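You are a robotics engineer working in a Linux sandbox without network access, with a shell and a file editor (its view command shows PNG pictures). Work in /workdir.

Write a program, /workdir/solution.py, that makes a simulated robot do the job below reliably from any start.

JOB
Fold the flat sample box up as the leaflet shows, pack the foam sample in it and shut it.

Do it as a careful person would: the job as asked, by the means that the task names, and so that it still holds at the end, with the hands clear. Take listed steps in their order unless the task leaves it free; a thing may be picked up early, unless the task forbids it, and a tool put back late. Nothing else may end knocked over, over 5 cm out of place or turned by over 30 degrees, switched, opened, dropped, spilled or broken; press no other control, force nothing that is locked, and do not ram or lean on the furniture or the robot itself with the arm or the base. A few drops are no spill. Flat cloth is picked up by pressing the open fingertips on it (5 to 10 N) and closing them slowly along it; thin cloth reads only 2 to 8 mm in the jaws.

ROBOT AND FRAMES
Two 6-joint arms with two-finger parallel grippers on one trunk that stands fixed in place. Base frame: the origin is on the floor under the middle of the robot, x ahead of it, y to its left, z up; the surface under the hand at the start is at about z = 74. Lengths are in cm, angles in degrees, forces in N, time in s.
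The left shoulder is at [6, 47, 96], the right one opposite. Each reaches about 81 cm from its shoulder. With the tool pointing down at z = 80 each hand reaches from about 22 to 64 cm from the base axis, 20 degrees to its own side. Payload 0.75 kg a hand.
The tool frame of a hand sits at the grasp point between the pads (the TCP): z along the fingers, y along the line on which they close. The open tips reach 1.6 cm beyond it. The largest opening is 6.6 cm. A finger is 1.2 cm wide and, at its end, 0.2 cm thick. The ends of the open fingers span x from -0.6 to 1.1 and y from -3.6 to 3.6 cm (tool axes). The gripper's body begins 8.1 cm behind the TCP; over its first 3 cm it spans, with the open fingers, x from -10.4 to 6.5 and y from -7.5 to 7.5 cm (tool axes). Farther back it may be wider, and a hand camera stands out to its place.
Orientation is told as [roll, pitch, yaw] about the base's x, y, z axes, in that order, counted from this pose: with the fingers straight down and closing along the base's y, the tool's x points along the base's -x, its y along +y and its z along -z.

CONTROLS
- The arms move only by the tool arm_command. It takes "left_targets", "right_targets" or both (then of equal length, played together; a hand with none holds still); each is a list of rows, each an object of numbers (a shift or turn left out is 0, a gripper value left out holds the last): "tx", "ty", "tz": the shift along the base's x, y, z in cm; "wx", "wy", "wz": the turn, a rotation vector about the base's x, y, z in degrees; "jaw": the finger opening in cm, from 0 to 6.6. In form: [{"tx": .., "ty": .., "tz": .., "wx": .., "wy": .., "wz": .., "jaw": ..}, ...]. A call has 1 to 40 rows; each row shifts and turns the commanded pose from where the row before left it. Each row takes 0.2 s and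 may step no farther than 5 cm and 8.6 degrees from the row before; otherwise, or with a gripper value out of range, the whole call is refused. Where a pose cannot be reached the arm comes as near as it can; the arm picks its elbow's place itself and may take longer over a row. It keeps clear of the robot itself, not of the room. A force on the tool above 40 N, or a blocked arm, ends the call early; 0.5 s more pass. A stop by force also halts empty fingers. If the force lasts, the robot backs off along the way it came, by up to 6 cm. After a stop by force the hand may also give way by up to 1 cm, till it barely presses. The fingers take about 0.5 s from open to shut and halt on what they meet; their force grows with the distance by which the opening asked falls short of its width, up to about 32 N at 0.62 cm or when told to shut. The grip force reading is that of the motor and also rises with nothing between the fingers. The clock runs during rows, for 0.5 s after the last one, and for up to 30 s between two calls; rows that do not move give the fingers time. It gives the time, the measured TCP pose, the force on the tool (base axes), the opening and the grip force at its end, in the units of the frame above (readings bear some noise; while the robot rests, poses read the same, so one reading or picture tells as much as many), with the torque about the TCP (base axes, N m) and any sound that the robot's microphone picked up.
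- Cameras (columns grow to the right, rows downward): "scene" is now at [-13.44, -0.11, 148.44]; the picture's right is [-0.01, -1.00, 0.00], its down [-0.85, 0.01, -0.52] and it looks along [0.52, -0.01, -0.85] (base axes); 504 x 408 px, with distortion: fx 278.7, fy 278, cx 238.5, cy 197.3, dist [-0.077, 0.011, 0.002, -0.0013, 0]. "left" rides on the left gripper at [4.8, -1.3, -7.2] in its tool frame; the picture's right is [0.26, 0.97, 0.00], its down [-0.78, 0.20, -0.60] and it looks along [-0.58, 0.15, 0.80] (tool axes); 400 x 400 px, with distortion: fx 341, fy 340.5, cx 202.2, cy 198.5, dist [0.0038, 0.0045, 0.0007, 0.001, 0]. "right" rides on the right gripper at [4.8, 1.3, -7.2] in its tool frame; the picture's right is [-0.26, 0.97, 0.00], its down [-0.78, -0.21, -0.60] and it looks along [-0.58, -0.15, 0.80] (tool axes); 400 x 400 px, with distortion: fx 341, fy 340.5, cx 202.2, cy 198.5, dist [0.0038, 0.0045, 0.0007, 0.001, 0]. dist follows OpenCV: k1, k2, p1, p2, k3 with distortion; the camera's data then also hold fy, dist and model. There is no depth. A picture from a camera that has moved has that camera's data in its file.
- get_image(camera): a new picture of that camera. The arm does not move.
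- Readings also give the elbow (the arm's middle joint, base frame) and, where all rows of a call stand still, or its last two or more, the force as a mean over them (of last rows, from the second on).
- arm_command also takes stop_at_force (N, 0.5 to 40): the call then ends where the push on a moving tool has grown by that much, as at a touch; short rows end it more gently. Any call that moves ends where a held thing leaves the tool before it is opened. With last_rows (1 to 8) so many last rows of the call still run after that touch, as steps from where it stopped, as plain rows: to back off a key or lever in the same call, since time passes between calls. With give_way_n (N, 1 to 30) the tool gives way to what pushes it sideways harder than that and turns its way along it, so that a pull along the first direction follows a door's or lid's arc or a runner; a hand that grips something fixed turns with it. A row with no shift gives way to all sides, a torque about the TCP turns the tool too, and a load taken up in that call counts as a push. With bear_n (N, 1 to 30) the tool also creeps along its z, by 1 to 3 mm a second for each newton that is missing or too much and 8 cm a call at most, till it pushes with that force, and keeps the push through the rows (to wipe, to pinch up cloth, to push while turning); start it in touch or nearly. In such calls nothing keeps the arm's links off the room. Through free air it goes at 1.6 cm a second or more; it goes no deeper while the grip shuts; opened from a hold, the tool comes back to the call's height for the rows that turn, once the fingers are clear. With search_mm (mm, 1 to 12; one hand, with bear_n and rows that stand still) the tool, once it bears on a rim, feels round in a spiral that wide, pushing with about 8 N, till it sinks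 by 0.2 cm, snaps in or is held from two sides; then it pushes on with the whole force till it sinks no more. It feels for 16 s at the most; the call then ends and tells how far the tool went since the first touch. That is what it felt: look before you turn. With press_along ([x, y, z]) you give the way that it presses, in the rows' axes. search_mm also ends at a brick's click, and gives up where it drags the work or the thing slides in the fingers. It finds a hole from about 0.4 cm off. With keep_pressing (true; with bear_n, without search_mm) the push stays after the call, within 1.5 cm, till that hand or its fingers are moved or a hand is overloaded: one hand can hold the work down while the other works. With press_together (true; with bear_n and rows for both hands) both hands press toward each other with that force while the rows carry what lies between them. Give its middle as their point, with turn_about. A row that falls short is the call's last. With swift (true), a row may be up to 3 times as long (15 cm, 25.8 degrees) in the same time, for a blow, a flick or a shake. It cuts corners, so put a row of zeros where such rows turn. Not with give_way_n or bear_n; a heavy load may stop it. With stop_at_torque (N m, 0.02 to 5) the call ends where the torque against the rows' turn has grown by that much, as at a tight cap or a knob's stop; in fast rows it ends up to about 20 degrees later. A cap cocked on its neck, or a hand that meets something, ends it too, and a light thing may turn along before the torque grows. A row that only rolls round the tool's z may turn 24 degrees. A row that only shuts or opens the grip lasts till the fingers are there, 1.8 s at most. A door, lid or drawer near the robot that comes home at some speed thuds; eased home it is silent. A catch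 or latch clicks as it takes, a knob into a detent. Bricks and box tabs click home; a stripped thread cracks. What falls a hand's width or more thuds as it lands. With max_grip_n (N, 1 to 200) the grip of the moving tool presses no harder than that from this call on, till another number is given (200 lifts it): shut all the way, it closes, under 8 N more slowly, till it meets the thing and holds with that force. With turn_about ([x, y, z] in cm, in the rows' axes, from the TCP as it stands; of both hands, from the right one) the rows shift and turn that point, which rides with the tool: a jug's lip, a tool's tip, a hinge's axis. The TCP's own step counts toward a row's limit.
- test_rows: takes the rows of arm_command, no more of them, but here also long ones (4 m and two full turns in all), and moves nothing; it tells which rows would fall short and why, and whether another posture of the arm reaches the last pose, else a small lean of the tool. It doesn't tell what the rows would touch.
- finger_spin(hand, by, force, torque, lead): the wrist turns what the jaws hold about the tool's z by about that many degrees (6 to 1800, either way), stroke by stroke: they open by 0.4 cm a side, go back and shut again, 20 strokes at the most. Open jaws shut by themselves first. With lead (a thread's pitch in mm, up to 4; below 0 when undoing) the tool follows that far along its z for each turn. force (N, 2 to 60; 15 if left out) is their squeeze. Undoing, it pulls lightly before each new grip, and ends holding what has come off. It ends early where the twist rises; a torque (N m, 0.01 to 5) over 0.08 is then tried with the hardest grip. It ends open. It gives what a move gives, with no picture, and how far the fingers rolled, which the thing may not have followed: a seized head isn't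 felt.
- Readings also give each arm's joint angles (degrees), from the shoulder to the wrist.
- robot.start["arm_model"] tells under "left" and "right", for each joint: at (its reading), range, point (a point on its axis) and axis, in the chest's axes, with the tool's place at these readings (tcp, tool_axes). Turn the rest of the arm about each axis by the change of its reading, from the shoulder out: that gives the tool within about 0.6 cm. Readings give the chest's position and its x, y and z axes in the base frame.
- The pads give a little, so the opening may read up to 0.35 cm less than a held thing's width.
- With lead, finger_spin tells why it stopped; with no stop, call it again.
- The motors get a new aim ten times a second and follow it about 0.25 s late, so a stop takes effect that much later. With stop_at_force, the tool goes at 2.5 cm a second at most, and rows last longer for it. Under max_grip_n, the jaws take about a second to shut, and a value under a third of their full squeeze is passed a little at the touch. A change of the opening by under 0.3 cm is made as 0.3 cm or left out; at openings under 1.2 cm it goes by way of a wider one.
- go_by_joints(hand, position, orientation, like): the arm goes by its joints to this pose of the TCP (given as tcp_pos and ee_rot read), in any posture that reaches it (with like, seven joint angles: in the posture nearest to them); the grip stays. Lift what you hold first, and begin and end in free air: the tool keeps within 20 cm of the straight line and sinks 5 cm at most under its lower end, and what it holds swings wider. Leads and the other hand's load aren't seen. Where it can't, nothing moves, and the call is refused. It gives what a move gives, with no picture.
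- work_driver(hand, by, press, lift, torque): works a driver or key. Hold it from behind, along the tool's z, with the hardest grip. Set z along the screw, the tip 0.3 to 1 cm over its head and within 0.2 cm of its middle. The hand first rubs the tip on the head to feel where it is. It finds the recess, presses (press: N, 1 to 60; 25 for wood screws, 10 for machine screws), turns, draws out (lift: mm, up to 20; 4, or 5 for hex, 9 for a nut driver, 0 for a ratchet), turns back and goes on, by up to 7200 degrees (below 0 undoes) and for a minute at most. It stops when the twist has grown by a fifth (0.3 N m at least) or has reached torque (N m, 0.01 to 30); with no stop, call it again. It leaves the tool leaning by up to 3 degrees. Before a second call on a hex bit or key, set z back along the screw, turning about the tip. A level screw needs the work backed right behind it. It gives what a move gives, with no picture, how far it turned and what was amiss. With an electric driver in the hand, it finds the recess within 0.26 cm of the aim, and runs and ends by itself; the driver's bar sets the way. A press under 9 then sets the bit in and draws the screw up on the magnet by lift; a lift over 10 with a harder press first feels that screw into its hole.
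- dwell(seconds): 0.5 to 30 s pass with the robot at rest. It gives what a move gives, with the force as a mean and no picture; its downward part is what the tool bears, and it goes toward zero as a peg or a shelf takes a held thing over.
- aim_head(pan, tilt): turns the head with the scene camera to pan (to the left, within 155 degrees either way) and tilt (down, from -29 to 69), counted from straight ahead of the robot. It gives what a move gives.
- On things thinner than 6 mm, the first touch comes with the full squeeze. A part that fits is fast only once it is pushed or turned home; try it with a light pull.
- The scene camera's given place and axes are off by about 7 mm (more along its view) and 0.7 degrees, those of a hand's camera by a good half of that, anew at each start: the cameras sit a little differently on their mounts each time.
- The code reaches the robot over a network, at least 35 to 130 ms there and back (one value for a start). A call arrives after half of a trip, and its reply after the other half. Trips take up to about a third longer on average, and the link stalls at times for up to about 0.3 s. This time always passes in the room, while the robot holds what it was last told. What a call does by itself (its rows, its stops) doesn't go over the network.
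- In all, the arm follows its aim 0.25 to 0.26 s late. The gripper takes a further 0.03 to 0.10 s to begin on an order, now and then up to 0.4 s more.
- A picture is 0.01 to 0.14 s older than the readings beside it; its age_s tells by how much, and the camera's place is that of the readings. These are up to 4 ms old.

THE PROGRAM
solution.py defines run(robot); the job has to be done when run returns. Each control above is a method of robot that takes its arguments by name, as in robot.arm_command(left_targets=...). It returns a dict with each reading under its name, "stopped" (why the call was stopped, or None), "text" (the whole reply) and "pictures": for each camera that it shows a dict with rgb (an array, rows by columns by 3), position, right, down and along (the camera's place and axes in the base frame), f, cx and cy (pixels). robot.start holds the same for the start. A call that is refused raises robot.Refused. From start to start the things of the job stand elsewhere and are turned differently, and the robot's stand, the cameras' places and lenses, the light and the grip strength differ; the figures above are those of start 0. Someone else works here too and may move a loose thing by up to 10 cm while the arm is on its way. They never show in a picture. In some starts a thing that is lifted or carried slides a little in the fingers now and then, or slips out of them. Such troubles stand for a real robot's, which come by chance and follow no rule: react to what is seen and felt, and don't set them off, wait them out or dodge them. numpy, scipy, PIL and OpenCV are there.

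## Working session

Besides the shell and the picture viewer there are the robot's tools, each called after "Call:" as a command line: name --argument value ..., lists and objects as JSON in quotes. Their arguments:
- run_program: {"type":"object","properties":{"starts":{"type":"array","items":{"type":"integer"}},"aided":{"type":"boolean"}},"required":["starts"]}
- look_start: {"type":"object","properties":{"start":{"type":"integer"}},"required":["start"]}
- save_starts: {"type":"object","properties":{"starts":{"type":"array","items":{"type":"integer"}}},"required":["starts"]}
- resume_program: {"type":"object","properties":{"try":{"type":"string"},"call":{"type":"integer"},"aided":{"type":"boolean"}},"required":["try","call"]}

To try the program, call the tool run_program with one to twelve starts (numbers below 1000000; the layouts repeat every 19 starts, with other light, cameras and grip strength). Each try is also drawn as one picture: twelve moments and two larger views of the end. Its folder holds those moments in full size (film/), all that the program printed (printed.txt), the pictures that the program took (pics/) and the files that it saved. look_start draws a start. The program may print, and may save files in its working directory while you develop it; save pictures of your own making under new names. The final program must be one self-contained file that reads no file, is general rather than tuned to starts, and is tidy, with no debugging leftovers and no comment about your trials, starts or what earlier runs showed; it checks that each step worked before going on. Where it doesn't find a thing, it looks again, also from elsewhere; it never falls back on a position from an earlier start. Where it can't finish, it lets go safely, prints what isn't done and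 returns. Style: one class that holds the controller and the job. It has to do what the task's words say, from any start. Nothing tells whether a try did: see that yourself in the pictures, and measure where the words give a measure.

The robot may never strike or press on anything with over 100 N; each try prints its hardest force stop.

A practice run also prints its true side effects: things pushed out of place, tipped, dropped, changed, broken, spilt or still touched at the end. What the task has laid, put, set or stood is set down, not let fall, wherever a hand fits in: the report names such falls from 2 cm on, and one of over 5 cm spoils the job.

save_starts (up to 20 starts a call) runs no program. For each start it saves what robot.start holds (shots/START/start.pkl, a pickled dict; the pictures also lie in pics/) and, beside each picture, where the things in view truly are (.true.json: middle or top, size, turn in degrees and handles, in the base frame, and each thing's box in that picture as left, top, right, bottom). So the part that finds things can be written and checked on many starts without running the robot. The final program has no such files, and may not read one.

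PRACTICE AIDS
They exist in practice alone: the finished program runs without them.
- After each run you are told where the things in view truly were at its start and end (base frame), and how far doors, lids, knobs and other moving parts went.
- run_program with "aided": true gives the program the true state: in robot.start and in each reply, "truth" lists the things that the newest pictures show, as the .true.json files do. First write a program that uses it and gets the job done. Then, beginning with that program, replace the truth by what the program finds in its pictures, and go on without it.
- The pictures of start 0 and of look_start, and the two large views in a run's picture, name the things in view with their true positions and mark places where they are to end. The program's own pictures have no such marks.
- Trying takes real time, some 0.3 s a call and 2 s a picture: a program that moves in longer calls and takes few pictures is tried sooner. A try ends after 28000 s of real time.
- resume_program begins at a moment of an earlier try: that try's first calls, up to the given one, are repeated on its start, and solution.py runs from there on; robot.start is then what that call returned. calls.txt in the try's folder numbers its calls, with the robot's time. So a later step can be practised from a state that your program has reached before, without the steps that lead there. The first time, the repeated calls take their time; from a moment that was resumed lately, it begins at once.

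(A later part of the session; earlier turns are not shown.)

Call:
run_program --starts '[0]' --aided true

```text
start 0: the program ran to its end; ended at 14 s after 13 calls; force stops 0; side effects: none; picture: runs/002_start0/film.png
truly, at the start (base frame, cm): flat sample box middle [31.4, 1.5, 74.1], turned -12.0 degrees; foam sample middle [34.4, -22.8, 75.8], turned 118.0 degrees; flat sample box inside top [31.5, 1.6, 74.2], turned -12.0 degrees; flat sample box right front ear middle [41.0, -12.4, 74.1], turned to -0.0 degrees (shut 90.0, open 0.0); flat sample box inner wall middle [27.9, -15.4, 74.1], turned to -0.0 degrees (shut 90.0, open 0.0); flat sample box wall top middle [28.5, -12.6, 74.1], turned to -0.0 degrees (shut 90.0, open 0.0); flat sample box front wall middle [29.1, -9.9, 74.1], turned to -0.0 degrees (shut 90.0, open 0.0); flat sample box back wall middle [33.8, 12.8, 74.1], turned to -0.0 degrees (shut 90.0, open 0.0); flat sample box left back ear middle [21.9, 15.2, 74.1], turned to 0.0 degrees (shut 90.0, open 0.0); flat sample box left side middle [19.5, 4.0, 74.1], turned to 0.0 degrees (shut 90.0, open 0.0); flat sample box right side middle [43.4, -1.0, 74.1], turned to 0.0 degrees (shut 90.0, open 0.0); flat sample box lid middle [36.1, 23.8, 74.1], turned to 0.0 degrees (shut 90.0, open 0.0); flat sample box left lid wing middle [25.1, 26.4, 74.1], turned to 0.0 degrees (shut 90.0, open 0.0); flat sample box right back ear middle [45.7, 10.2, 74.1], turned to 0.0 degrees (shut 90.0, open 0.0); flat sample box right lid wing middle [47.2, 21.8, 74.1], turned to 0.0 degrees (shut 90.0, open 0.0); leaflet for the sample box middle [61.8, 8.8, 87.3], turned -92.0 degrees
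truly, at the end (base frame, cm): flat sample box middle [31.4, 1.5, 74.1], turned -12.0 degrees; foam sample middle [34.4, -22.8, 75.8], turned 118.0 degrees; flat sample box inside top [31.5, 1.6, 74.2], turned -12.0 degrees; flat sample box lid flap middle [38.3, 34.3, 74.1], turned to 0.0 degrees (shut 90.0, open 0.0); flat sample box left lid wing middle [25.1, 26.4, 74.1], turned to 0.0 degrees (shut 90.0, open 0.0); flat sample box lid middle [36.1, 23.8, 74.1], turned to 0.0 degrees (shut 90.0, open 0.0); flat sample box inner wall middle [27.9, -15.4, 74.1], turned to -0.0 degrees (shut 90.0, open 0.0); flat sample box right front ear middle [41.0, -12.4, 74.1], turned to -0.0 degrees (shut 90.0, open 0.0); flat sample box wall top middle [28.5, -12.6, 74.1], turned to -0.0 degrees (shut 90.0, open 0.0); flat sample box front wall middle [29.1, -9.9, 74.1], turned to -0.0 degrees (shut 90.0, open 0.0); flat sample box left back ear middle [21.9, 15.2, 74.1], turned to 0.0 degrees (shut 90.0, open 0.0); flat sample box right lid wing middle [47.2, 21.8, 74.1], turned to 0.0 degrees (shut 90.0, open 0.0); flat sample box back wall middle [33.8, 12.8, 74.1], turned to -0.0 degrees (shut 90.0, open 0.0); flat sample box right back ear middle [45.7, 10.2, 74.1], turned to 0.0 degrees (shut 90.0, open 0.0); flat sample box right side middle [43.4, -1.0, 74.1], turned to 0.0 degrees (shut 90.0, open 0.0); flat sample box left side middle [19.5, 4.0, 74.1], turned to 0.0 degrees (shut 90.0, open 0.0)
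truly, parts that move: flat sample box right front ear turns from 90 (shut) to 0 (open) degrees: -0 at the start, -0 to -0 on the way, -0 at the end; flat sample box inner wall turns from 90 (shut) to 0 (open) degrees: -0 at the start, -0 to -0 on the way, -0 at the end; flat sample box wall top turns from 90 (shut) to 0 (open) degrees: -0 at the start, -0 to -0 on the way, -0 at the end; flat sample box front wall turns from 90 (shut) to 0 (open) degrees: -0 at the start, -0 to -0 on the way, -0 at the end; flat sample box back wall turns from 90 (shut) to 0 (open) degrees: -0 at the start, -0 to -0 on the way, -0 at the end; flat sample box left back ear turns from 90 (shut) to 0 (open) degrees: 0 at the start, 0 to 0 on the way, 0 at the end; flat sample box left side turns from 90 (shut) to 0 (open) degrees: 0 at the start, 0 to 0 on the way, 0 at the end; flat sample box right side turns from 90 (shut) to 0 (open) degrees: 0 at the start, 0 to 0 on the way, 0 at the end
oint angles', 'right_elbow', "left joints allow a turn about the tool's z of", 'chest position', 'chest axes', 'head pan, tilt', 'truth', 'pictures'] []
clock: 10.3
left_tcp_pos: [39.85, 0.53, 88.13]
left_ee_rot: [-0.3, -35.0, -10.3]
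left_force: [-5.4, 11.0, 1.4]
left_moment: [-0.15, -0.09, -0.09]
left_opening: 6.6
left_finger_force: 0.1
left_joint angles: [63.0, 35.9, 0.0, 78.4, -36.9, 48.9, 73.2]
left_elbow: [16.19, 27.0, 116.81]
right_tcp_pos: [35.29, -29.88, 104.65]
right_ee_rot: [0.0, 0.8, -0.2]
right_force: [5.7, 3.4, 0.5]
right_moment: [0.09, -0.16, -0.06]
right_opening: 6.6
right_finger_force: 0.0
right_joint angles: [30.1, -3.3, 0.0, 96.5, 0.4, 87.5, 30.2]
right_elbow: [9.7, -44.9, 126.3]
left joints allow a turn about the tool's z of: [240.0, -100.0]
chest position: [0.01, -0.0, 96.0]
chest axes: [[1.0, 0.0, 0.0], [0.0, 1.0, 0.0], [0.0, 0.0, 1.0]]
head pan, tilt: [-0.9, 58.5]
['stopped', 'text', 'clock', 'left_tcp_pos', 'left_ee_rot', 'left_force', 'left_moment', 'left_opening', 'left_finger_force', 'left_joint angles', 'left_elbow', 'right_tcp_pos', 'right_ee_rot', 'right_force', 'right_moment', 'right_opening', 'right_finger_force', 'right_joint angles', 'right_elbow', "left joints allow a turn about the tool's z of", 'chest position', 'chest axes', 'head pan, tilt', 'truth', 'pictures'] []
clock: 13.8
left_tcp_pos: [30.02, 34.83, 104.61]
left_ee_rot: [-0.2, 0.9, -0.1]
left_force: [1.4, -0.4, -4.0]
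left_moment: [-0.01, -0.19, 0.03]
left_opening: 6.6
left_finger_force: 0.1
left_joint angles: [26.4, -16.4, 0.0, 109.9, 0.6, 87.2, 26.3]
left_elbow: [3.52, 48.23, 126.51]
right_tcp_pos: [35.26, -29.9, 104.67]
right_ee_rot: [0.0, 0.8, -0.2]
right_force: [4.1, 2.9, 0.6]
right_moment: [0.03, -0.16, -0.07]
right_opening: 6.6
right_finger_force: 0.1
right_joint angles: [30.1, -3.4, 0.0, 96.6, 0.4, 87.5, 30.2]
right_elbow: [9.62, -44.91, 126.3]
left joints allow a turn about the tool's z of: [200.0, -150.0]
chest position: [0.01, -0.0, 96.0]
chest axes: [[1.0, 0.0, 0.0], [0.0, 1.0, 0.0], [0.0, 0.0, 1.0]]
head pan, tilt: [-0.9, 58.5]
['stopped', 'text', 'clock', 'left_tcp_pos', 'left_ee_rot', 'left_force', 'left_moment', 'left_opening', 'left_finger_force', 'left_joint angles', 'left_elbow', 'right_tcp_pos', 'right_ee_rot', 'right_force', 'right_moment', 'right_opening', 'right_finger_force', 'right_joint angles', 'right_elbow', "left joints allow a turn about the tool's z of", 'chest position', 'chest axes', 'head pan, tilt', 'truth', 'pictures'] []
taken
```

```bash
cd /workdir; ls -R runs/002_start0 | head -60; cat runs/002_start0/calls.txt; head -c 1500 runs/002_start0/printed.txt; python3 -c "
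from PIL import Image
import glob
fs=sorted(glob.glob('runs/002_start0/pics/*left.png'))
print(fs)
W=Image.new('RGB',(2400,1600))
for i,f in enumerate(fs[-6:]): W.paste(Image.open(f).rotate(180).resize((800,800),Image.LANCZOS),((i%3)*800,(i//3)*800))
W.save('/tmp/a.png')
"
```

```text
runs/002_start0:
calls.txt
film
film.png
pics
printed.txt
solution.py

runs/002_start0/film:
00_0s.png
01_0s.png
02_7s.png
03_7s.png
04_7s.png
05_14s.png
06_14s.png
07_14s.png
08_14s.png
09_14s.png
10_14s.png
11_14s.png

runs/002_start0/pics:
000_left.json
000_left.png
000_right.json
000_right.png
000_scene.json
000_scene.png
003_left.json
003_left.png
005_left.json
005_left.png
008_left.json
008_left.png
010_left.json
010_left.png
012_left.json
012_left.png
015_scene.json
015_scene.png
1 1.4 s arm_command
2 3.4 s arm_command
3 3.5 s get_image
4 4.9 s arm_command
5 5.0 s get_image
6 6.6 s arm_command
7 6.7 s get_image
8 8.5 s arm_command
9 8.6 s get_image
10 10.3 s arm_command
11 10.4 s get_image
12 13.8 s arm_command
13 13.9 s get_image
['flat sample box', 'foam sample', 'flat sample box inside', 'flat sample box right front ear', 'flat sample box inner wall', 'flat sample box wall top', 'flat sample box front wall', 'flat sample box back wall', 'flat sample box left back ear', 'flat sample box left side', 'flat sample box right side', 'flat sample box lid', 'flat sample box left lid wing', 'flat sample box right back ear', 'flat sample box right lid wing', 'leaflet for the sample box']
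clock: 1.4
left_tcp_pos: [27.43, 9.52, 106.29]
left_ee_rot: [0.7, 0.3, -0.1]
left_force: [-1.1, 1.2, -0.7]
left_moment: [0.0, -0.05, 0.02]
left_opening: 6.6
left_finger_force: 0.1
left_joint angles: [60.3, 15.2, 0.0, 69.3, 0.0, 96.3, 60.2]
left_elbow: [12.71, 35.19, 123.41]
right_tcp_pos: [35.49, -29.67, 104.59]
right_ee_rot: [0.0, 0.5, -0.1]
right_force: [8.6, 5.1, 2.0]
right_moment: [0.13, -0.26, -0.01]
right_opening: 6.6
right_finger_force: 0.1
right_joint angles: [30.3, -2.9, 0.0, 96.2, 0.3, 87.2, 30.3]
right_elbow: [9.79, -44.82, 126.3]
right joints allow a turn about the tool's z of: [140.0, -200.0]
chest position: [0.01, -0.0, 96.0]
chest axes: [[1.0, 0.0, 0.0], [0.0, 1.0, 0.0], [0.0, 0.0, 1.0]]
head pan, tilt: [-0.9, 58.5]
['stopped', 'text', 'clock', 'left_tcp_pos', 'left_ee_rot', 'left_force', 'left_moment', 'left_opening', 'left_finger_force', 'left_joint angles', 'left_elbow', 'right_tcp_pos', 'right_ee_rot', 'right_force', 'right_moment', 'right_opening', 'right_finger_force', 'right_joint angles', 'right_elbow',['runs/002_start0/pics/000_left.png', 'runs/002_start0/pics/003_left.png', 'runs/002_start0/pics/005_left.png', 'runs/002_start0/pics/008_left.png', 'runs/002_start0/pics/010_left.png', 'runs/002_start0/pics/012_left.png']
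```

View /tmp/a.png

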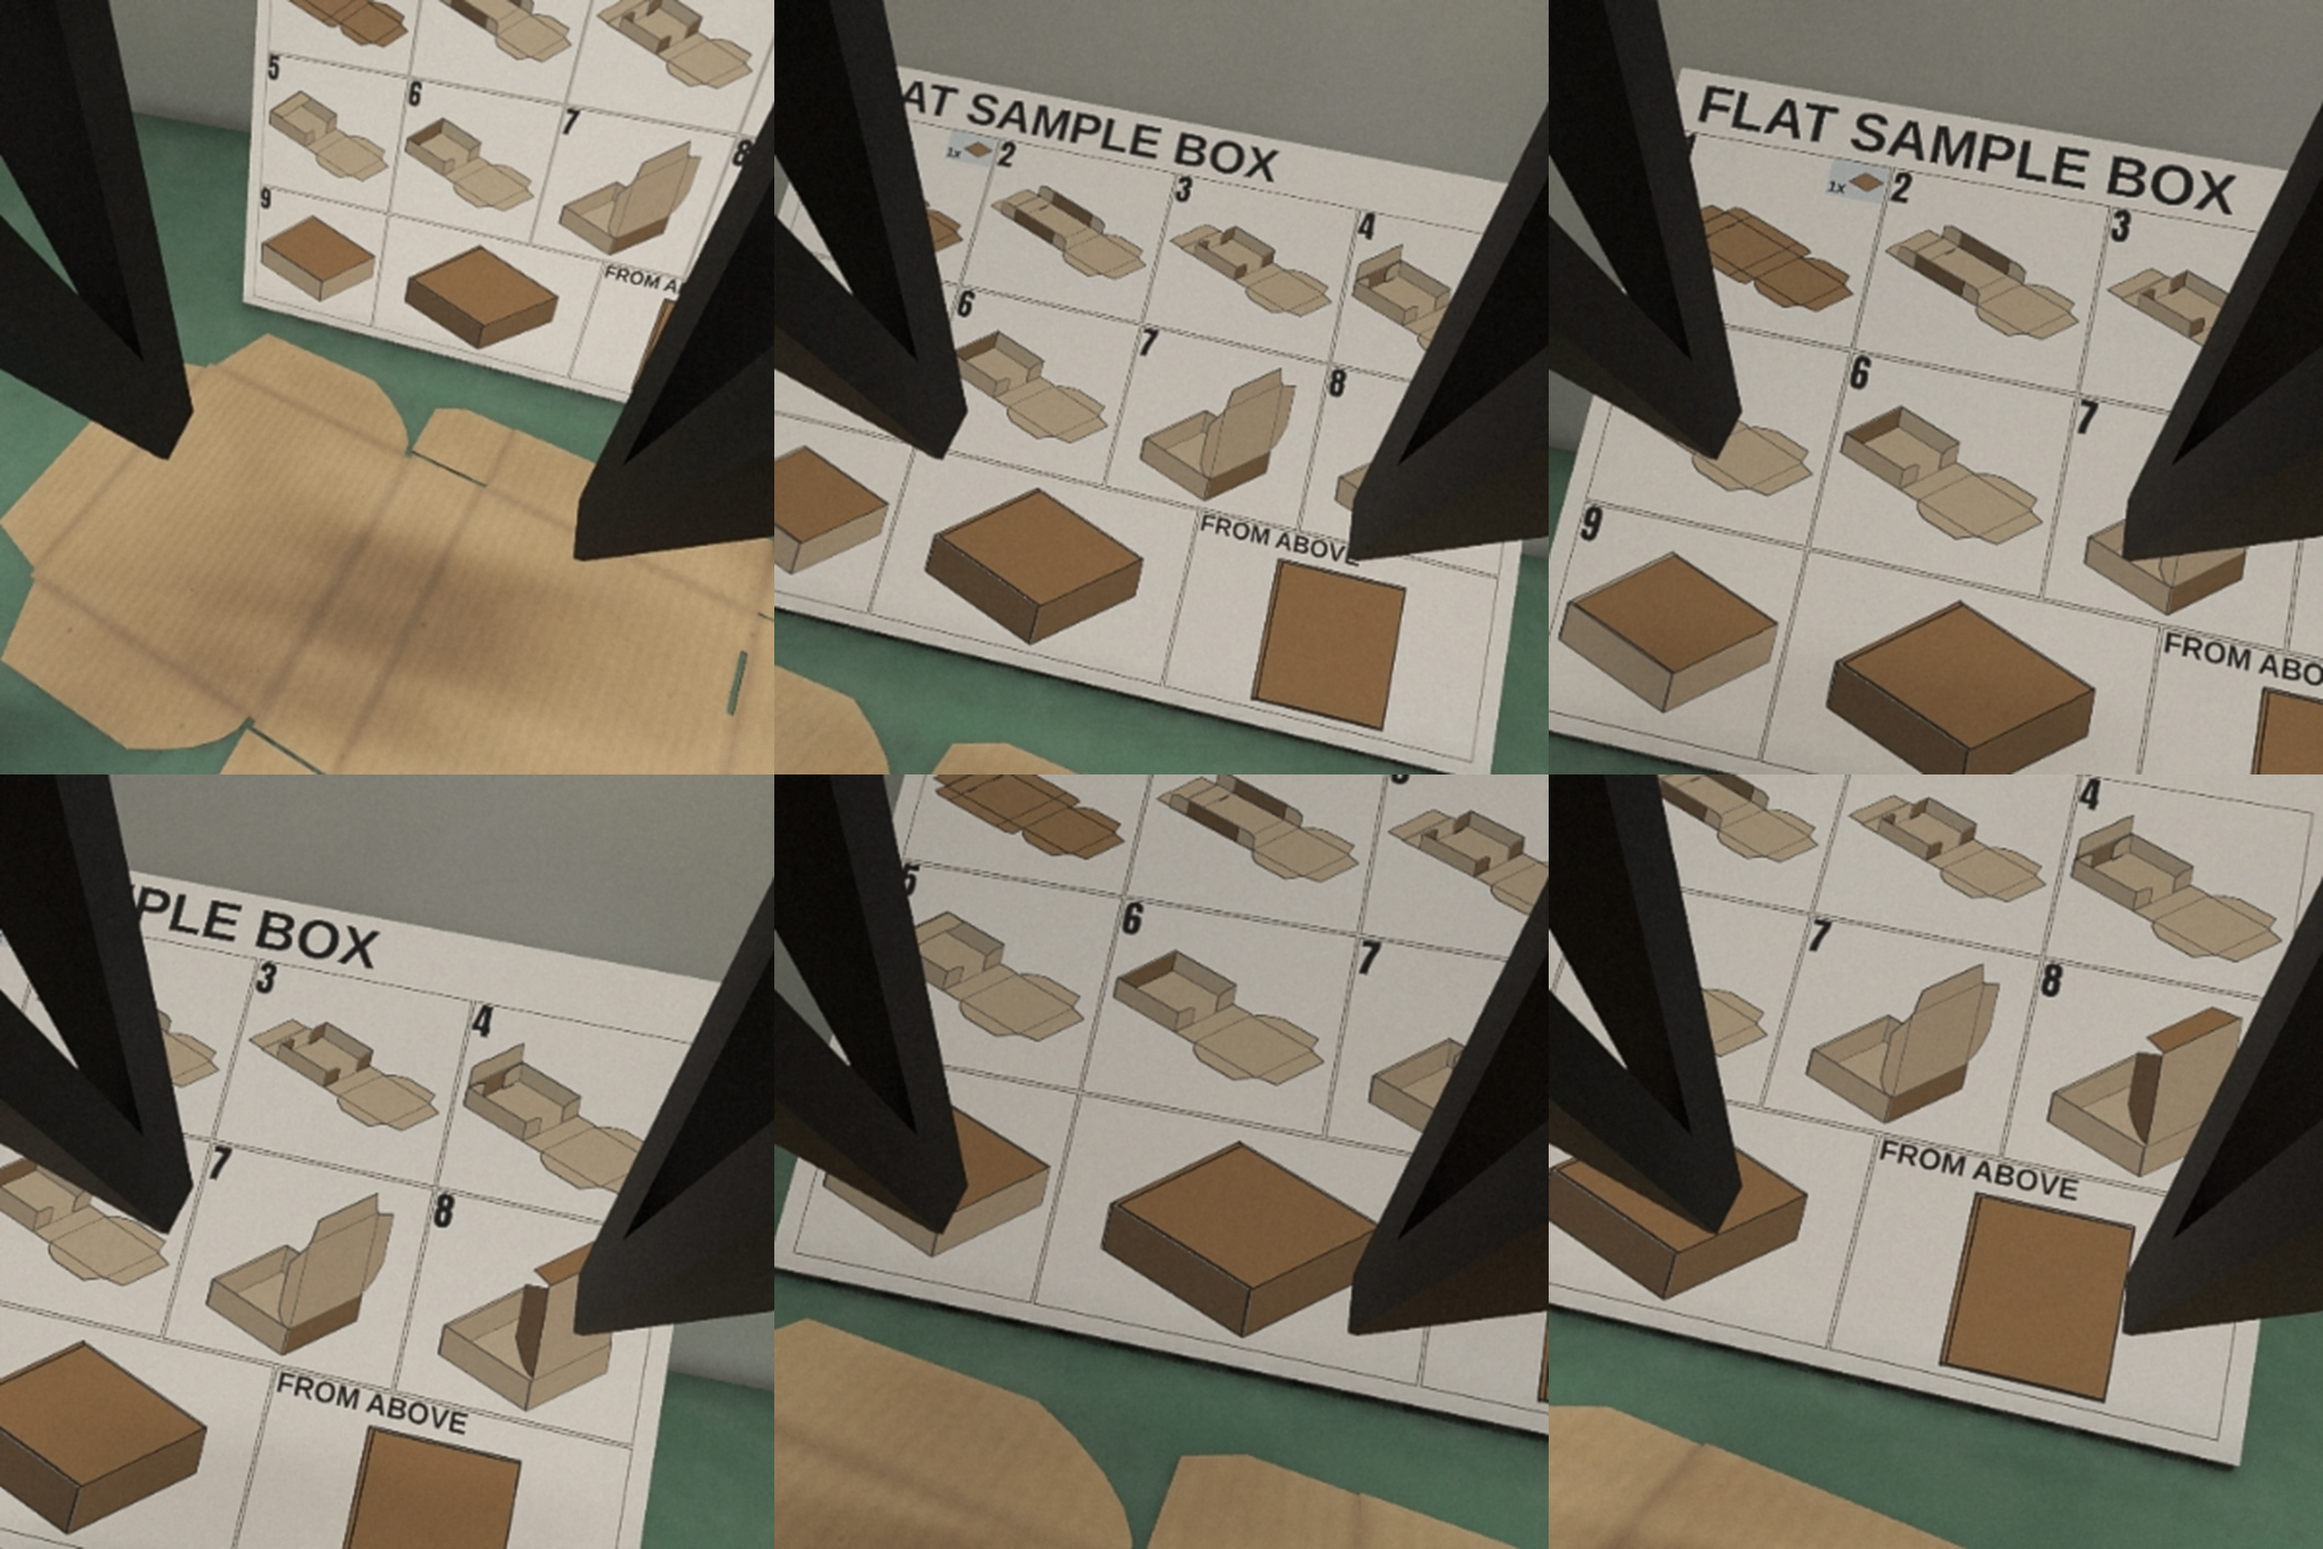

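```bash
mkdir -p /workdir/dev; cd /workdir
cat > dev/base.py <<'E'
import numpy as np, pickle, cv2
from scipy.spatial.transform import Rotation as Rot
R0=np.diag([-1.,1,-1])
H=('left','right')
def rpy(v): return Rot.from_euler('xyz',v,degrees=True).as_matrix()@R0
def rv(v): return Rot.from_rotvec(v,degrees=True).as_matrix()
def unit(v): v=np.array(v,float); return v/np.linalg.norm(v)
def frame(z,y):
    z=unit(z); y=np.array(y,float); y=unit(y-z*(y@z)); return np.c_[np.cross(y,z),y,z]
class Dev:
    def __init__(s,robot):
        s.r=robot; s.o=robot.start; s.log=[]
        s.P={h:np.array(s.o[h+'_tcp_pos']) for h in H}
        s.R={h:rpy(s.o[h+'_ee_rot']) for h in H}
        s.J={h:s.o[h+'_opening'] for h in H}
        s.T={}; s.keep(s.o,'start'); s.out=open('out.txt','w')
    def p(s,*a):
        print(*a,file=s.out,flush=True)
    def keep(s,o,tag):
        if 'left_tcp_pos' in o: s.o=o
        for t in o.get('truth',[]): s.T[t['name'].replace('flat sample box ','')]=t
        s.log.append(dict(o,tag=tag,P=dict(s.P),R=dict(s.R),J=dict(s.J)))
        return o
    def save(s): pickle.dump(s.log,open('log.pkl','wb'))
    def pic(s,c,tag=''): return s.keep(s.r.get_image(camera=c),tag)
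    def rows(s,h,way,step,turn):
        out=[];P,R=s.P[h],s.R[h]
        for w in way:
            p=np.array(w[0],float) if w[0] is not None else P; Rn=w[1] if w[1] is not None else R
            a=Rot.from_matrix(Rn@R.T).as_rotvec(degrees=True); d=p-P
            n=int(np.ceil(max(np.linalg.norm(d)/step,np.linalg.norm(a)/turn,1)))
            row=dict(tx=d[0]/n,ty=d[1]/n,tz=d[2]/n,wx=a[0]/n,wy=a[1]/n,wz=a[2]/n)
            if len(w)>2 and w[2] is not None: row['jaw']=w[2]; s.J[h]=w[2]
            out+=[row]*n; P,R=p,Rn
        s.P[h],s.R[h]=P,R
        return out
    def go(s,step=3,turn=7,tag='',opt={},**ways):
        rows={h:s.rows(h,w if isinstance(w,list) else [w],step,turn) for h,w in ways.items()}
        n=max(map(len,rows.values()))
        for h in rows: rows[h]+=[{'tx':0}]*(n-len(rows[h]))
        for i in range(0,n,40):
            o=s.keep(s.r.arm_command(**{h+'_targets':r[i:i+40] for h,r in rows.items()},**opt),tag)
            if o['stopped']: s.p('STOP',o['stopped']); break
        return o
    def box(s):
        T=s.T; c=np.array(T['inside']['top']); a=np.radians(T['inside']['yaw'])
        R=np.array([[np.cos(a),-np.sin(a),0],[np.sin(a),np.cos(a),0],[0,0,1]]); c[2]=74
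        return c,R
    def state(s,tag=''):
        o=s.o; T=s.T
        s.p(tag,'t',o['clock'],*[f"{h[0]} cmd {s.P[h].round(2)} err {(np.array(o[h+'_tcp_pos'])-s.P[h]).round(2)} F {o[h+'_force']} jaw {o[h+'_opening']}" for h in H])
        s.p('     box',T['flat sample box']['centre'],T['flat sample box']['yaw'],T['flat sample box']['tilt'],{k:v['now'] for k,v in T.items() if abs(v.get('now',0))>0.5})
def run(robot):
    d=Dev(robot)
    try: main(d)
    finally: d.save()
E
cat > dev/e1.py <<'E'
def main(d):
    c,B=d.box()
    d.go(right=([30,-35,105],R0),left=([30,35,105],R0)); d.pic('scene')
    for p,r in [([38,30,98],[0,20,-30]),([36,40,92],[0,20,-30]),([36,22,92],[0,15,-40]),([44,26,86],[0,15,-40]),([28,40,88],[0,15,0])]:
        d.go(left=(p,rpy(r))); d.pic('left'); d.state()
    for j in (3.3,0,6.6):
        d.go(left=[(None,None,j)]*4); d.pic('left'); d.state()
    d.go(left=([30,35,105],R0))
    for p,r in [([33,-4,98],[0,15,50]),([33,-6,86],[0,15,50]),([36,-8,82],[0,10,80])]:
        d.go(right=(p,rpy(r))); d.pic('right'); d.state()
    for j in (3.3,0,6.6):
        d.go(right=[(None,None,j)]*4); d.pic('right'); d.state()
    d.go(right=([36,-12,98],rpy([0,-40,90])))
    for yaw in (0,-90):
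        d.go(left=([36,8,92],rpy([0,0,yaw]))); d.pic('right'); d.state()
E
cat dev/base.py dev/e1.py > solution.py
```

```text
(no output)
```

Call:
run_program --starts '[9]' --aided true

```text
start 9: the program ran to its end; ended at 38 s after 36 calls; force stops 0; side effects: none; picture: runs/003_start9/film.png
truly, at the start (base frame, cm): flat sample box middle [35.4, 13.5, 74.1], turned 2.0 degrees; foam sample middle [39.8, -20.0, 75.7], turned -135.0 degrees; flat sample box inside top [35.4, 13.6, 74.2], turned 2.0 degrees; flat sample box inner wall middle [36.0, -3.7, 74.1], turned to -0.0 degrees (shut 90.0, open 0.0); flat sample box wall top middle [35.9, -0.9, 74.1], turned to -0.0 degrees (shut 90.0, open 0.0); flat sample box front wall middle [35.8, 1.9, 74.1], turned to -0.0 degrees (shut 90.0, open 0.0); flat sample box left side middle [23.2, 13.1, 74.1], turned to 0.0 degrees (shut 90.0, open 0.0); flat sample box left front ear middle [23.6, 1.5, 74.1], turned to -0.0 degrees (shut 90.0, open 0.0); flat sample box back wall middle [35.0, 25.1, 74.1], turned to -0.0 degrees (shut 90.0, open 0.0); flat sample box left back ear middle [22.9, 24.6, 74.1], turned to 0.0 degrees (shut 90.0, open 0.0); flat sample box right front ear middle [48.0, 2.3, 74.1], turned to -0.0 degrees (shut 90.0, open 0.0); flat sample box right side middle [47.6, 13.9, 74.1], turned to 0.0 degrees (shut 90.0, open 0.0); flat sample box right back ear middle [47.2, 25.4, 74.1], turned to 0.0 degrees (shut 90.0, open 0.0); flat sample box lid middle [34.7, 36.3, 74.1], turned to 0.0 degrees (shut 90.0, open 0.0); flat sample box left lid wing middle [23.4, 36.3, 74.1], turned to 0.0 degrees (shut 90.0, open 0.0); flat sample box right lid wing middle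 [46.0, 37.0, 74.1], turned to 0.0 degrees (shut 90.0, open 0.0)
truly, at the end (base frame, cm): flat sample box middle [35.4, 13.5, 74.1], turned 2.0 degrees; foam sample middle [39.8, -20.0, 75.7], turned -135.0 degrees; flat sample box inside top [35.4, 13.6, 74.2], turned 2.0 degrees; flat sample box front wall middle [35.8, 1.9, 74.1], turned to -0.0 degrees (shut 90.0, open 0.0); flat sample box wall top middle [35.9, -0.9, 74.1], turned to -0.0 degrees (shut 90.0, open 0.0); flat sample box inner wall middle [36.0, -3.7, 74.1], turned to -0.0 degrees (shut 90.0, open 0.0); flat sample box left side middle [23.2, 13.1, 74.1], turned to 0.0 degrees (shut 90.0, open 0.0); flat sample box right side middle [47.6, 13.9, 74.1], turned to 0.0 degrees (shut 90.0, open 0.0); flat sample box left front ear middle [23.6, 1.5, 74.1], turned to -0.0 degrees (shut 90.0, open 0.0); flat sample box right front ear middle [48.0, 2.3, 74.1], turned to -0.0 degrees (shut 90.0, open 0.0); flat sample box back wall middle [35.0, 25.1, 74.1], turned to -0.0 degrees (shut 90.0, open 0.0); flat sample box left back ear middle [22.9, 24.6, 74.1], turned to 0.0 degrees (shut 90.0, open 0.0); flat sample box right back ear middle [47.2, 25.4, 74.1], turned to 0.0 degrees (shut 90.0, open 0.0); leaflet for the sample box middle [64.5, 18.8, 87.3], turned -87.0 degrees; flat sample box lid middle [34.7, 36.3, 74.1], turned to 0.0 degrees (shut 90.0, open 0.0); flat sample box left lid wing middle [23.4, 36.3, 74.1], turned to 0.0 degrees (shut 90.0, open 0.0)
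truly, parts that move: flat sample box inner wall turns from 90 (shut) to 0 (open) degrees: -0 at the start, -0 to -0 on the way, -0 at the end; flat sample box wall top turns from 90 (shut) to 0 (open) degrees: -0 at the start, -0 to -0 on the way, -0 at the end; flat sample box front wall turns from 90 (shut) to 0 (open) degrees: -0 at the start, -0 to -0 on the way, -0 at the end; flat sample box left side turns from 90 (shut) to 0 (open) degrees: 0 at the start, 0 to 0 on the way, 0 at the end; flat sample box left front ear turns from 90 (shut) to 0 (open) degrees: -0 at the start, -0 to -0 on the way, -0 at the end; flat sample box back wall turns from 90 (shut) to 0 (open) degrees: -0 at the start, -0 to -0 on the way, -0 at the end; flat sample box left back ear turns from 90 (shut) to 0 (open) degrees: 0 at the start, 0 to 0 on the way, 0 at the end; flat sample box right front ear turns from 90 (shut) to 0 (open) degrees: -0 at the start, -0 to -0 on the way, -0 at the end
```

```bash
cd /workdir; cat > dev/mont.py <<'E'
import sys,glob
from PIL import Image, ImageDraw
def mont(fs,out='/tmp/a.png',cols=5,sz=400):
    ims=[Image.open(f).convert('RGB') for f in fs]
    ims=[i.resize((sz,int(sz*i.height/i.width)),Image.LANCZOS) for i in ims]
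    h=max(i.height for i in ims); rows=(len(ims)+cols-1)//cols
    W=Image.new('RGB',(sz*min(cols,len(ims)),h*rows))
    for k,(f,i) in enumerate(zip(fs,ims)):
        ImageDraw.Draw(i).text((3,3),f.split('/')[-1][:-4],fill=(255,255,0)); W.paste(i,((k%cols)*sz,(k//cols)*h))
    W.save(out)
if __name__=='__main__':
    mont(sys.argv[3:],cols=int(sys.argv[1]),sz=int(sys.argv[2]))
E
ls runs/003_start9; python3 dev/mont.py 6 300 $(ls runs/003_start9/pics/*.png | tail -n +4); grep -v box runs/003_start9/out.txt | head -30
```

```text
calls.txt
film
film.png
log.pkl
out.txt
pics
printed.txt
solution.py
 t 4.1 l cmd [38. 30. 98.] err [-0.21  0.33  0.13] F [-9.0, 4.5, -2.7] jaw 6.61 r cmd [ 30. -35. 105.] err [ 0.22 -0.09  0.21] F [6.6, 3.4, 2.7] jaw 6.61
 t 5.5 l cmd [36. 40. 92.] err [-0.12 -0.14 -0.23] F [8.9, -2.8, -1.7] jaw 6.61 r cmd [ 30. -35. 105.] err [ 0.2 -0.1  0.2] F [6.9, 3.0, 1.1] jaw 6.61
 t 7.4 l cmd [36. 22. 92.] err [-0.17  0.49  0.23] F [-7.1, 6.5, -0.7] jaw 6.61 r cmd [ 30. -35. 105.] err [ 0.17 -0.12  0.19] F [6.9, 3.9, 2.4] jaw 6.61
 t 8.9 l cmd [44. 26. 86.] err [-0.68  0.32  0.16] F [-8.8, 5.7, 0.8] jaw 6.61 r cmd [ 30. -35. 105.] err [ 0.13 -0.13  0.16] F [5.2, 3.9, 1.7] jaw 6.61
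 t 11.3 l cmd [28. 40. 88.] err [-0.24  0.17  0.21] F [7.4, -2.5, -1.2] jaw 6.61 r cmd [ 30. -35. 105.] err [ 0.1  -0.14  0.16] F [4.9, 2.4, -0.3] jaw 6.61
 t 13.0 l cmd [28. 40. 88.] err [-0.34  0.2   0.18] F [7.4, -1.8, -0.9] jaw 3.31 r cmd [ 30. -35. 105.] err [ 0.09 -0.15  0.16] F [4.3, 2.2, 0.5] jaw 6.61
 t 14.6 l cmd [28. 40. 88.] err [-0.36  0.2   0.16] F [8.5, -1.0, -1.3] jaw 0.0 r cmd [ 30. -35. 105.] err [ 0.07 -0.17  0.16] F [3.6, 2.6, 0.7] jaw 6.61
 t 16.5 l cmd [28. 40. 88.] err [-0.37  0.21  0.16] F [5.2, -1.4, -1.4] jaw 6.57 r cmd [ 30. -35. 105.] err [ 0.06 -0.18  0.16] F [3.3, 2.7, 0.0] jaw 6.61
 t 21.2 l cmd [ 30.  35. 105.] err [-0.01  0.24 -0.39] F [1.0, -0.5, -4.2] jaw 6.57 r cmd [33. -4. 98.] err [ 0.02 -0.23  0.12] F [-9.9, -15.1, -4.7] jaw 6.61
 t 22.9 l cmd [ 30.  35. 105.] err [ 0.    0.23 -0.34] F [1.7, 1.0, -3.3] jaw 6.57 r cmd [33. -6. 86.] err [-0.48 -0.23 -1.06] F [8.4, 13.4, -1.2] jaw 6.61
 t 24.5 l cmd [ 30.  35. 105.] err [ 0.01  0.23 -0.31] F [0.9, 0.5, -4.0] jaw 6.57 r cmd [36. -8. 82.] err [-0.55 -0.4  -1.14] F [8.3, 13.0, -2.9] jaw 6.61
 t 26.2 l cmd [ 30.  35. 105.] err [ 0.01  0.23 -0.27] F [2.1, 0.0, -1.9] jaw 6.57 r cmd [36. -8. 82.] err [-0.54 -0.49 -1.33] F [8.8, 13.0, -4.0] jaw 3.31
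 t 27.8 l cmd [ 30.  35. 105.] err [ 0.02  0.22 -0.23] F [1.3, -0.7, -2.4] jaw 6.57 r cmd [36. -8. 82.] err [-0.53 -0.48 -1.32] F [7.0, 10.9, -3.9] jaw 0.0
 t 29.7 l cmd [ 30.  35. 105.] err [ 0.03  0.22 -0.2 ] F [1.3, 0.1, -1.8] jaw 6.57 r cmd [36. -8. 82.] err [-0.55 -0.53 -1.36] F [6.4, 9.7, -3.9] jaw 6.57
 t 34.8 l cmd [36.  8. 92.] err [-0.2   0.48 -0.06] F [-7.3, 9.6, -2.6] jaw 6.57 r cmd [ 36. -12.  98.] err [-0.01 -0.12 -0.73] F [6.1, 5.4, -1.7] jaw 6.57
 t 38.0 l cmd [36.  8. 92.] err [-0.27  0.31 -0.06] F [-2.2, 1.4, 1.4] jaw 6.57 r cmd [ 36. -12.  98.] err [-0.02 -0.13 -0.73] F [5.0, 4.6, -1.1] jaw 6.57
```

View /tmp/a.png

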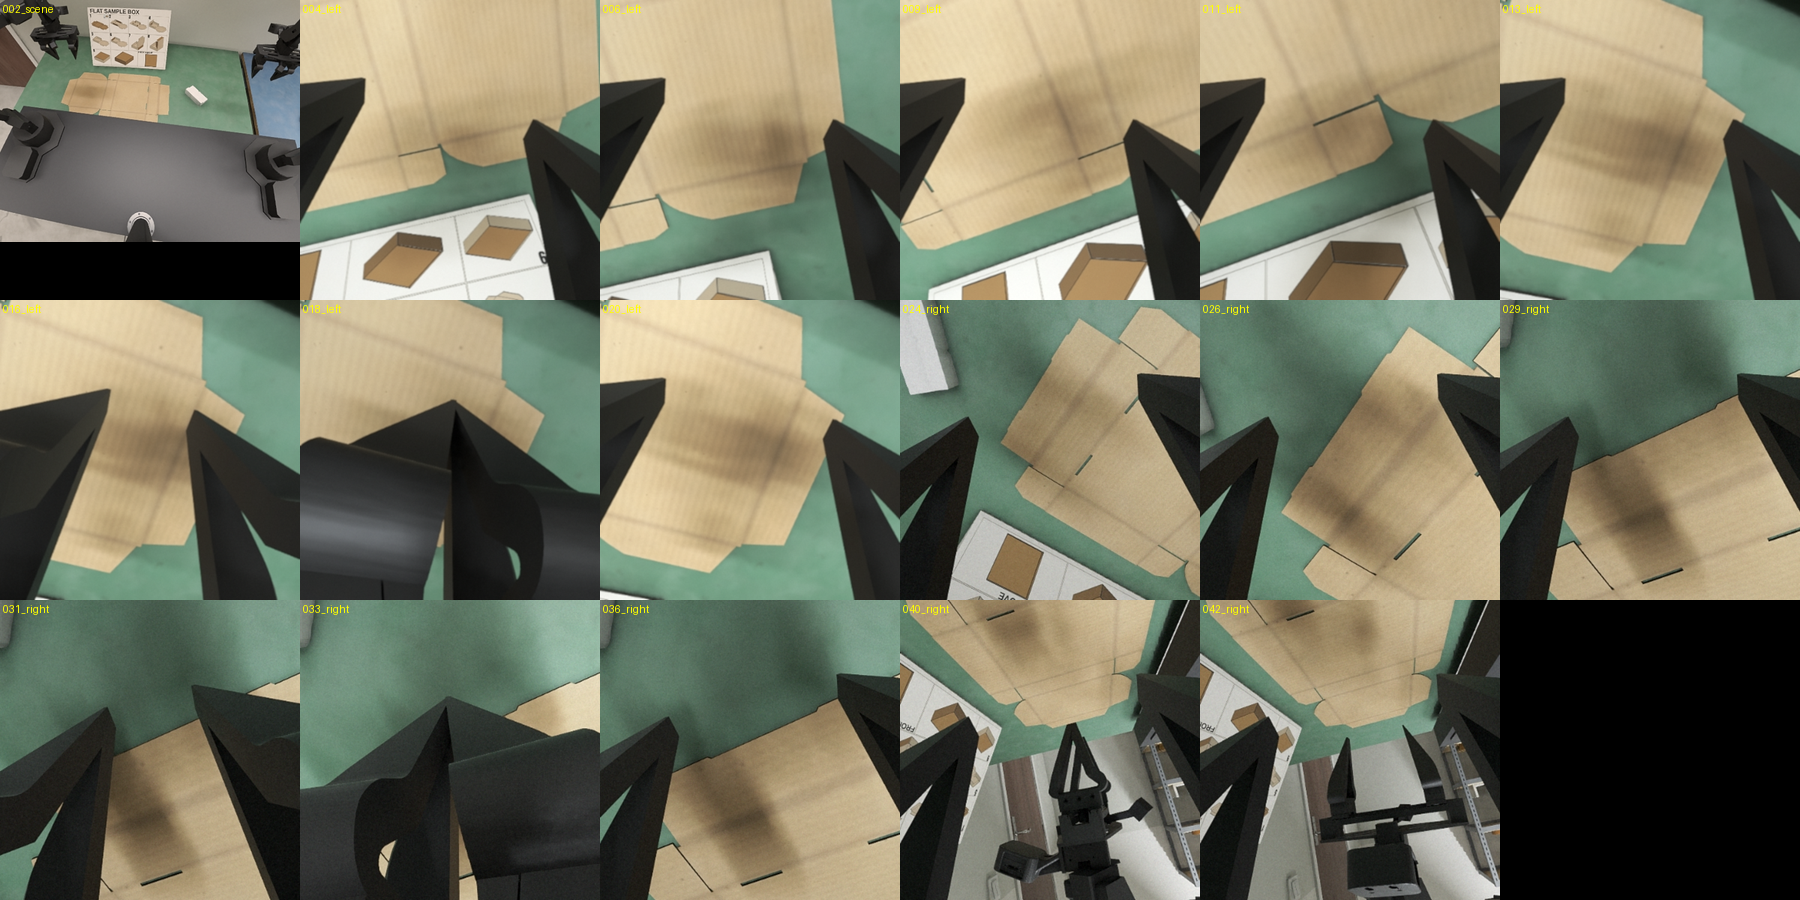

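```bash
cd /workdir; cat > dev/util.py <<'E'
import numpy as np, pickle, cv2
from scipy.spatial.transform import Rotation as Rot
np.set_printoptions(precision=2,suppress=True,linewidth=200)
R0=np.diag([-1.,1,-1])
def rpy(v): return Rot.from_euler('xyz',v,degrees=True).as_matrix()@R0
def pics(run):
    L=pickle.load(open(run+'/log.pkl','rb')); out=[]; last=None
    for o in L:
        if 'left_tcp_pos' in o: last=o
        for c,p in o.get('pictures',{}).items(): out.append((c,p,last,o))
    return out
def campose(p):
    R=np.array([p['right'],p['down'],p['along']],float); u,s,v=np.linalg.svd(R); return u@v,np.array(p['position'],float)
def proj(p,X,pose=None):
    R,t=pose or campose(p); Y=(np.asarray(X,float)-t)@R.T
    x=Y[...,0]/Y[...,2]; y=Y[...,1]/Y[...,2]; r=x*x+y*y; k1,k2,p1,p2,k3=p['dist']
    k=1+k1*r+k2*r*r
    return np.stack([p['f']*(x*k+2*p1*x*y+p2*(r+2*x*x))+p['cx'],p['fy']*(y*k+p1*(r+2*y*y)+2*p2*x*y)+p['cy']],-1)
def rays(p,uv,pose=None):
    R,t=pose or campose(p); K=np.array([[p['f'],0,p['cx']],[0,p['fy'],p['cy']],[0,0,1]])
    n=cv2.undistortPoints(np.asarray(uv,float).reshape(-1,1,2),K,np.array(p['dist'],float)).reshape(-1,2)
    return np.c_[n,np.ones(len(n))]@R
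def onplane(p,uv,z,pose=None):
    R,t=pose or campose(p); d=rays(p,uv,(R,t)); return t+d*((z-t[2])/d[:,2])[:,None]
E
python3 - <<'E'
import sys; sys.path.insert(0,'/workdir/dev')
from util import *
from PIL import Image
ps=pics('/workdir/runs/003_start9')
print([(i,c) for i,(c,*_) in enumerate(ps)])
print(ps[5][3].keys())
a=[Image.fromarray(ps[i][1]['rgb']).crop((100,140,400,400)).resize((900,780),Image.LANCZOS).point(lambda v:int(255*(v/255)**0.6)) for i in (-2,-1)]
W=Image.new('RGB',(1800,780)); W.paste(a[0],(0,0)); W.paste(a[1],(900,0)); W.save('/tmp/a.png')
for i in (-2,-1):
    c,p,o,_=ps[i]; print(p['position'],o['left_tcp_pos'],o['left_ee_rot'])
E
```

```text
[(0, 'scene'), (1, 'right'), (2, 'left'), (3, 'scene'), (4, 'left'), (5, 'left'), (6, 'left'), (7, 'left'), (8, 'left'), (9, 'left'), (10, 'left'), (11, 'left'), (12, 'right'), (13, 'right'), (14, 'right'), (15, 'right'), (16, 'right'), (17, 'right'), (18, 'right'), (19, 'right')]
dict_keys(['stopped', 'text', 'taken', 'truth', 'pictures', 'tag', 'P', 'R', 'J'])
[ 35.05 -20.48  99.8 ] [35.8, 8.48, 91.94] [-0.2, 0.1, 0.0]
[ 35.02 -20.51  99.82] [35.73, 8.31, 91.94] [-1.4, 0.2, -89.7]
```

View /tmp/a.png

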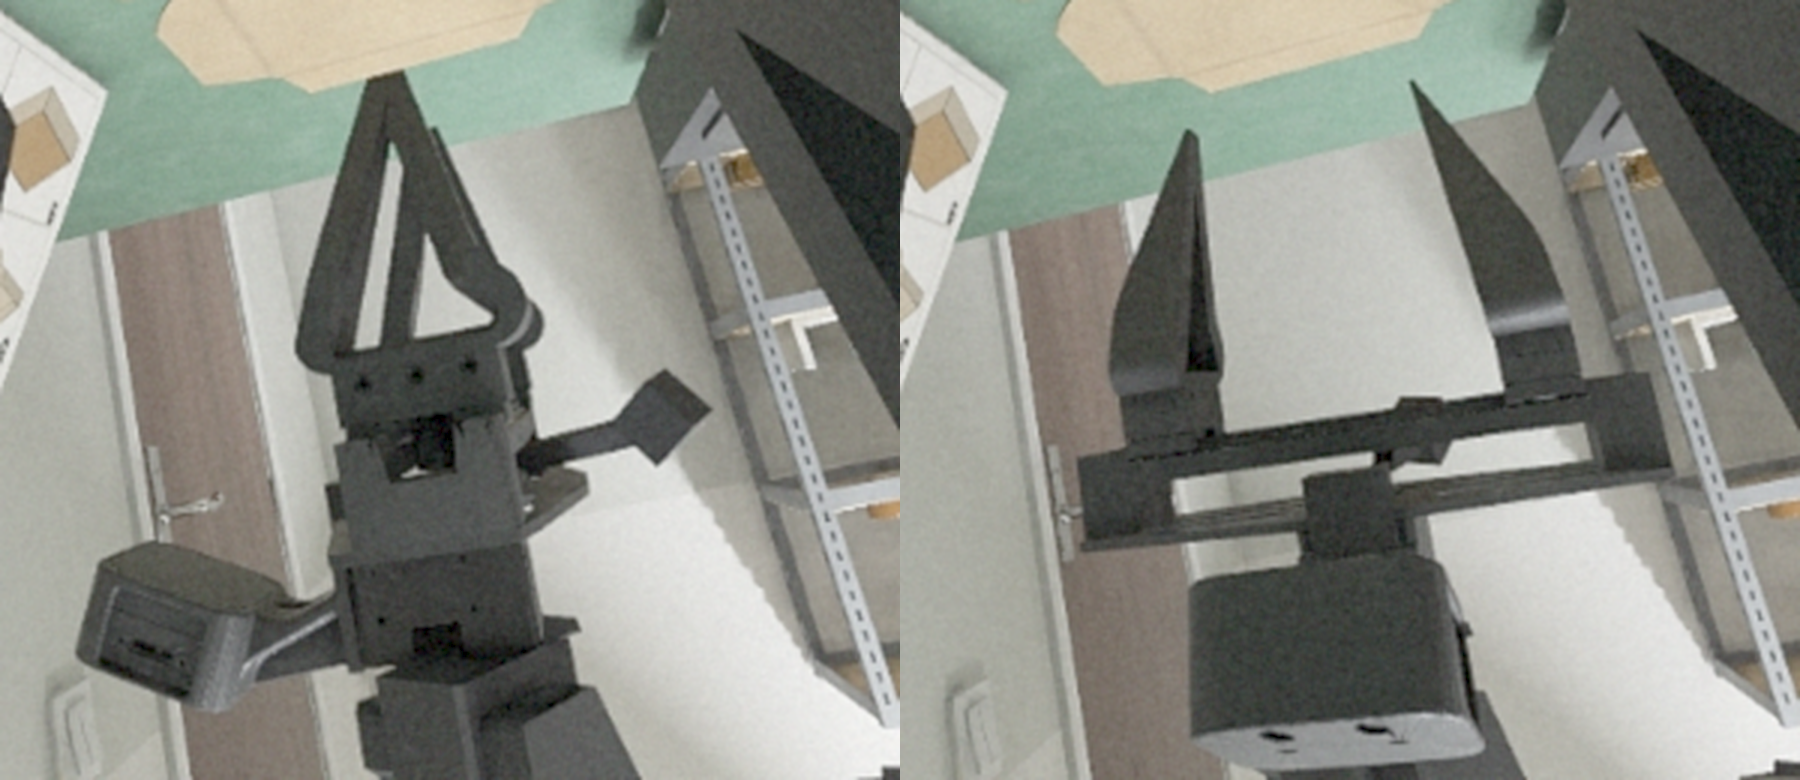

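```bash
cd /workdir; python3 - <<'E'
import sys; sys.path.insert(0,'/workdir/dev')
from util import *
from PIL import Image
ps=pics('/workdir/runs/003_start9')
a=np.radians(2.0); B=np.array([[np.cos(a),-np.sin(a),0],[np.sin(a),np.cos(a),0],[0,0,1]]); c=np.array([35.4,13.55,74.15])
def rect(p,xr,yr,s,pose=None):
    xs=np.arange(xr[0],xr[1],1/s); ys=np.arange(yr[0],yr[1],1/s)
    Y,X=np.meshgrid(ys,xs); W=np.stack([X,Y,0*X],-1)@B.T+c
    uv=proj(p,W,pose).astype(np.float32)
    im=cv2.remap(p['rgb'],uv[...,0],uv[...,1],cv2.INTER_CUBIC)
    for y in range(-25,40,5):
        if yr[0]<y<yr[1]: u=int((y-yr[0])*s); cv2.line(im,(u,0),(u,8),(255,0,0)); cv2.putText(im,str(y),(u,20),0,0.4,(255,0,0))
    for x in range(-25,40,5):
        if xr[0]<x<xr[1]: u=int((x-xr[0])*s); cv2.line(im,(0,u),(8,u),(255,0,0)); cv2.putText(im,str(x),(10,u),0,0.4,(255,0,0))
    return im
A=np.hstack([rect(ps[12][1],(-17,17),(-22,2),22),rect(ps[4][1],(-17,17),(5,38),22),rect(ps[8][1],(-17,17),(20,38),22)])
Image.fromarray(A).save('/tmp/a.png')
E
```

```text
(no output)
```

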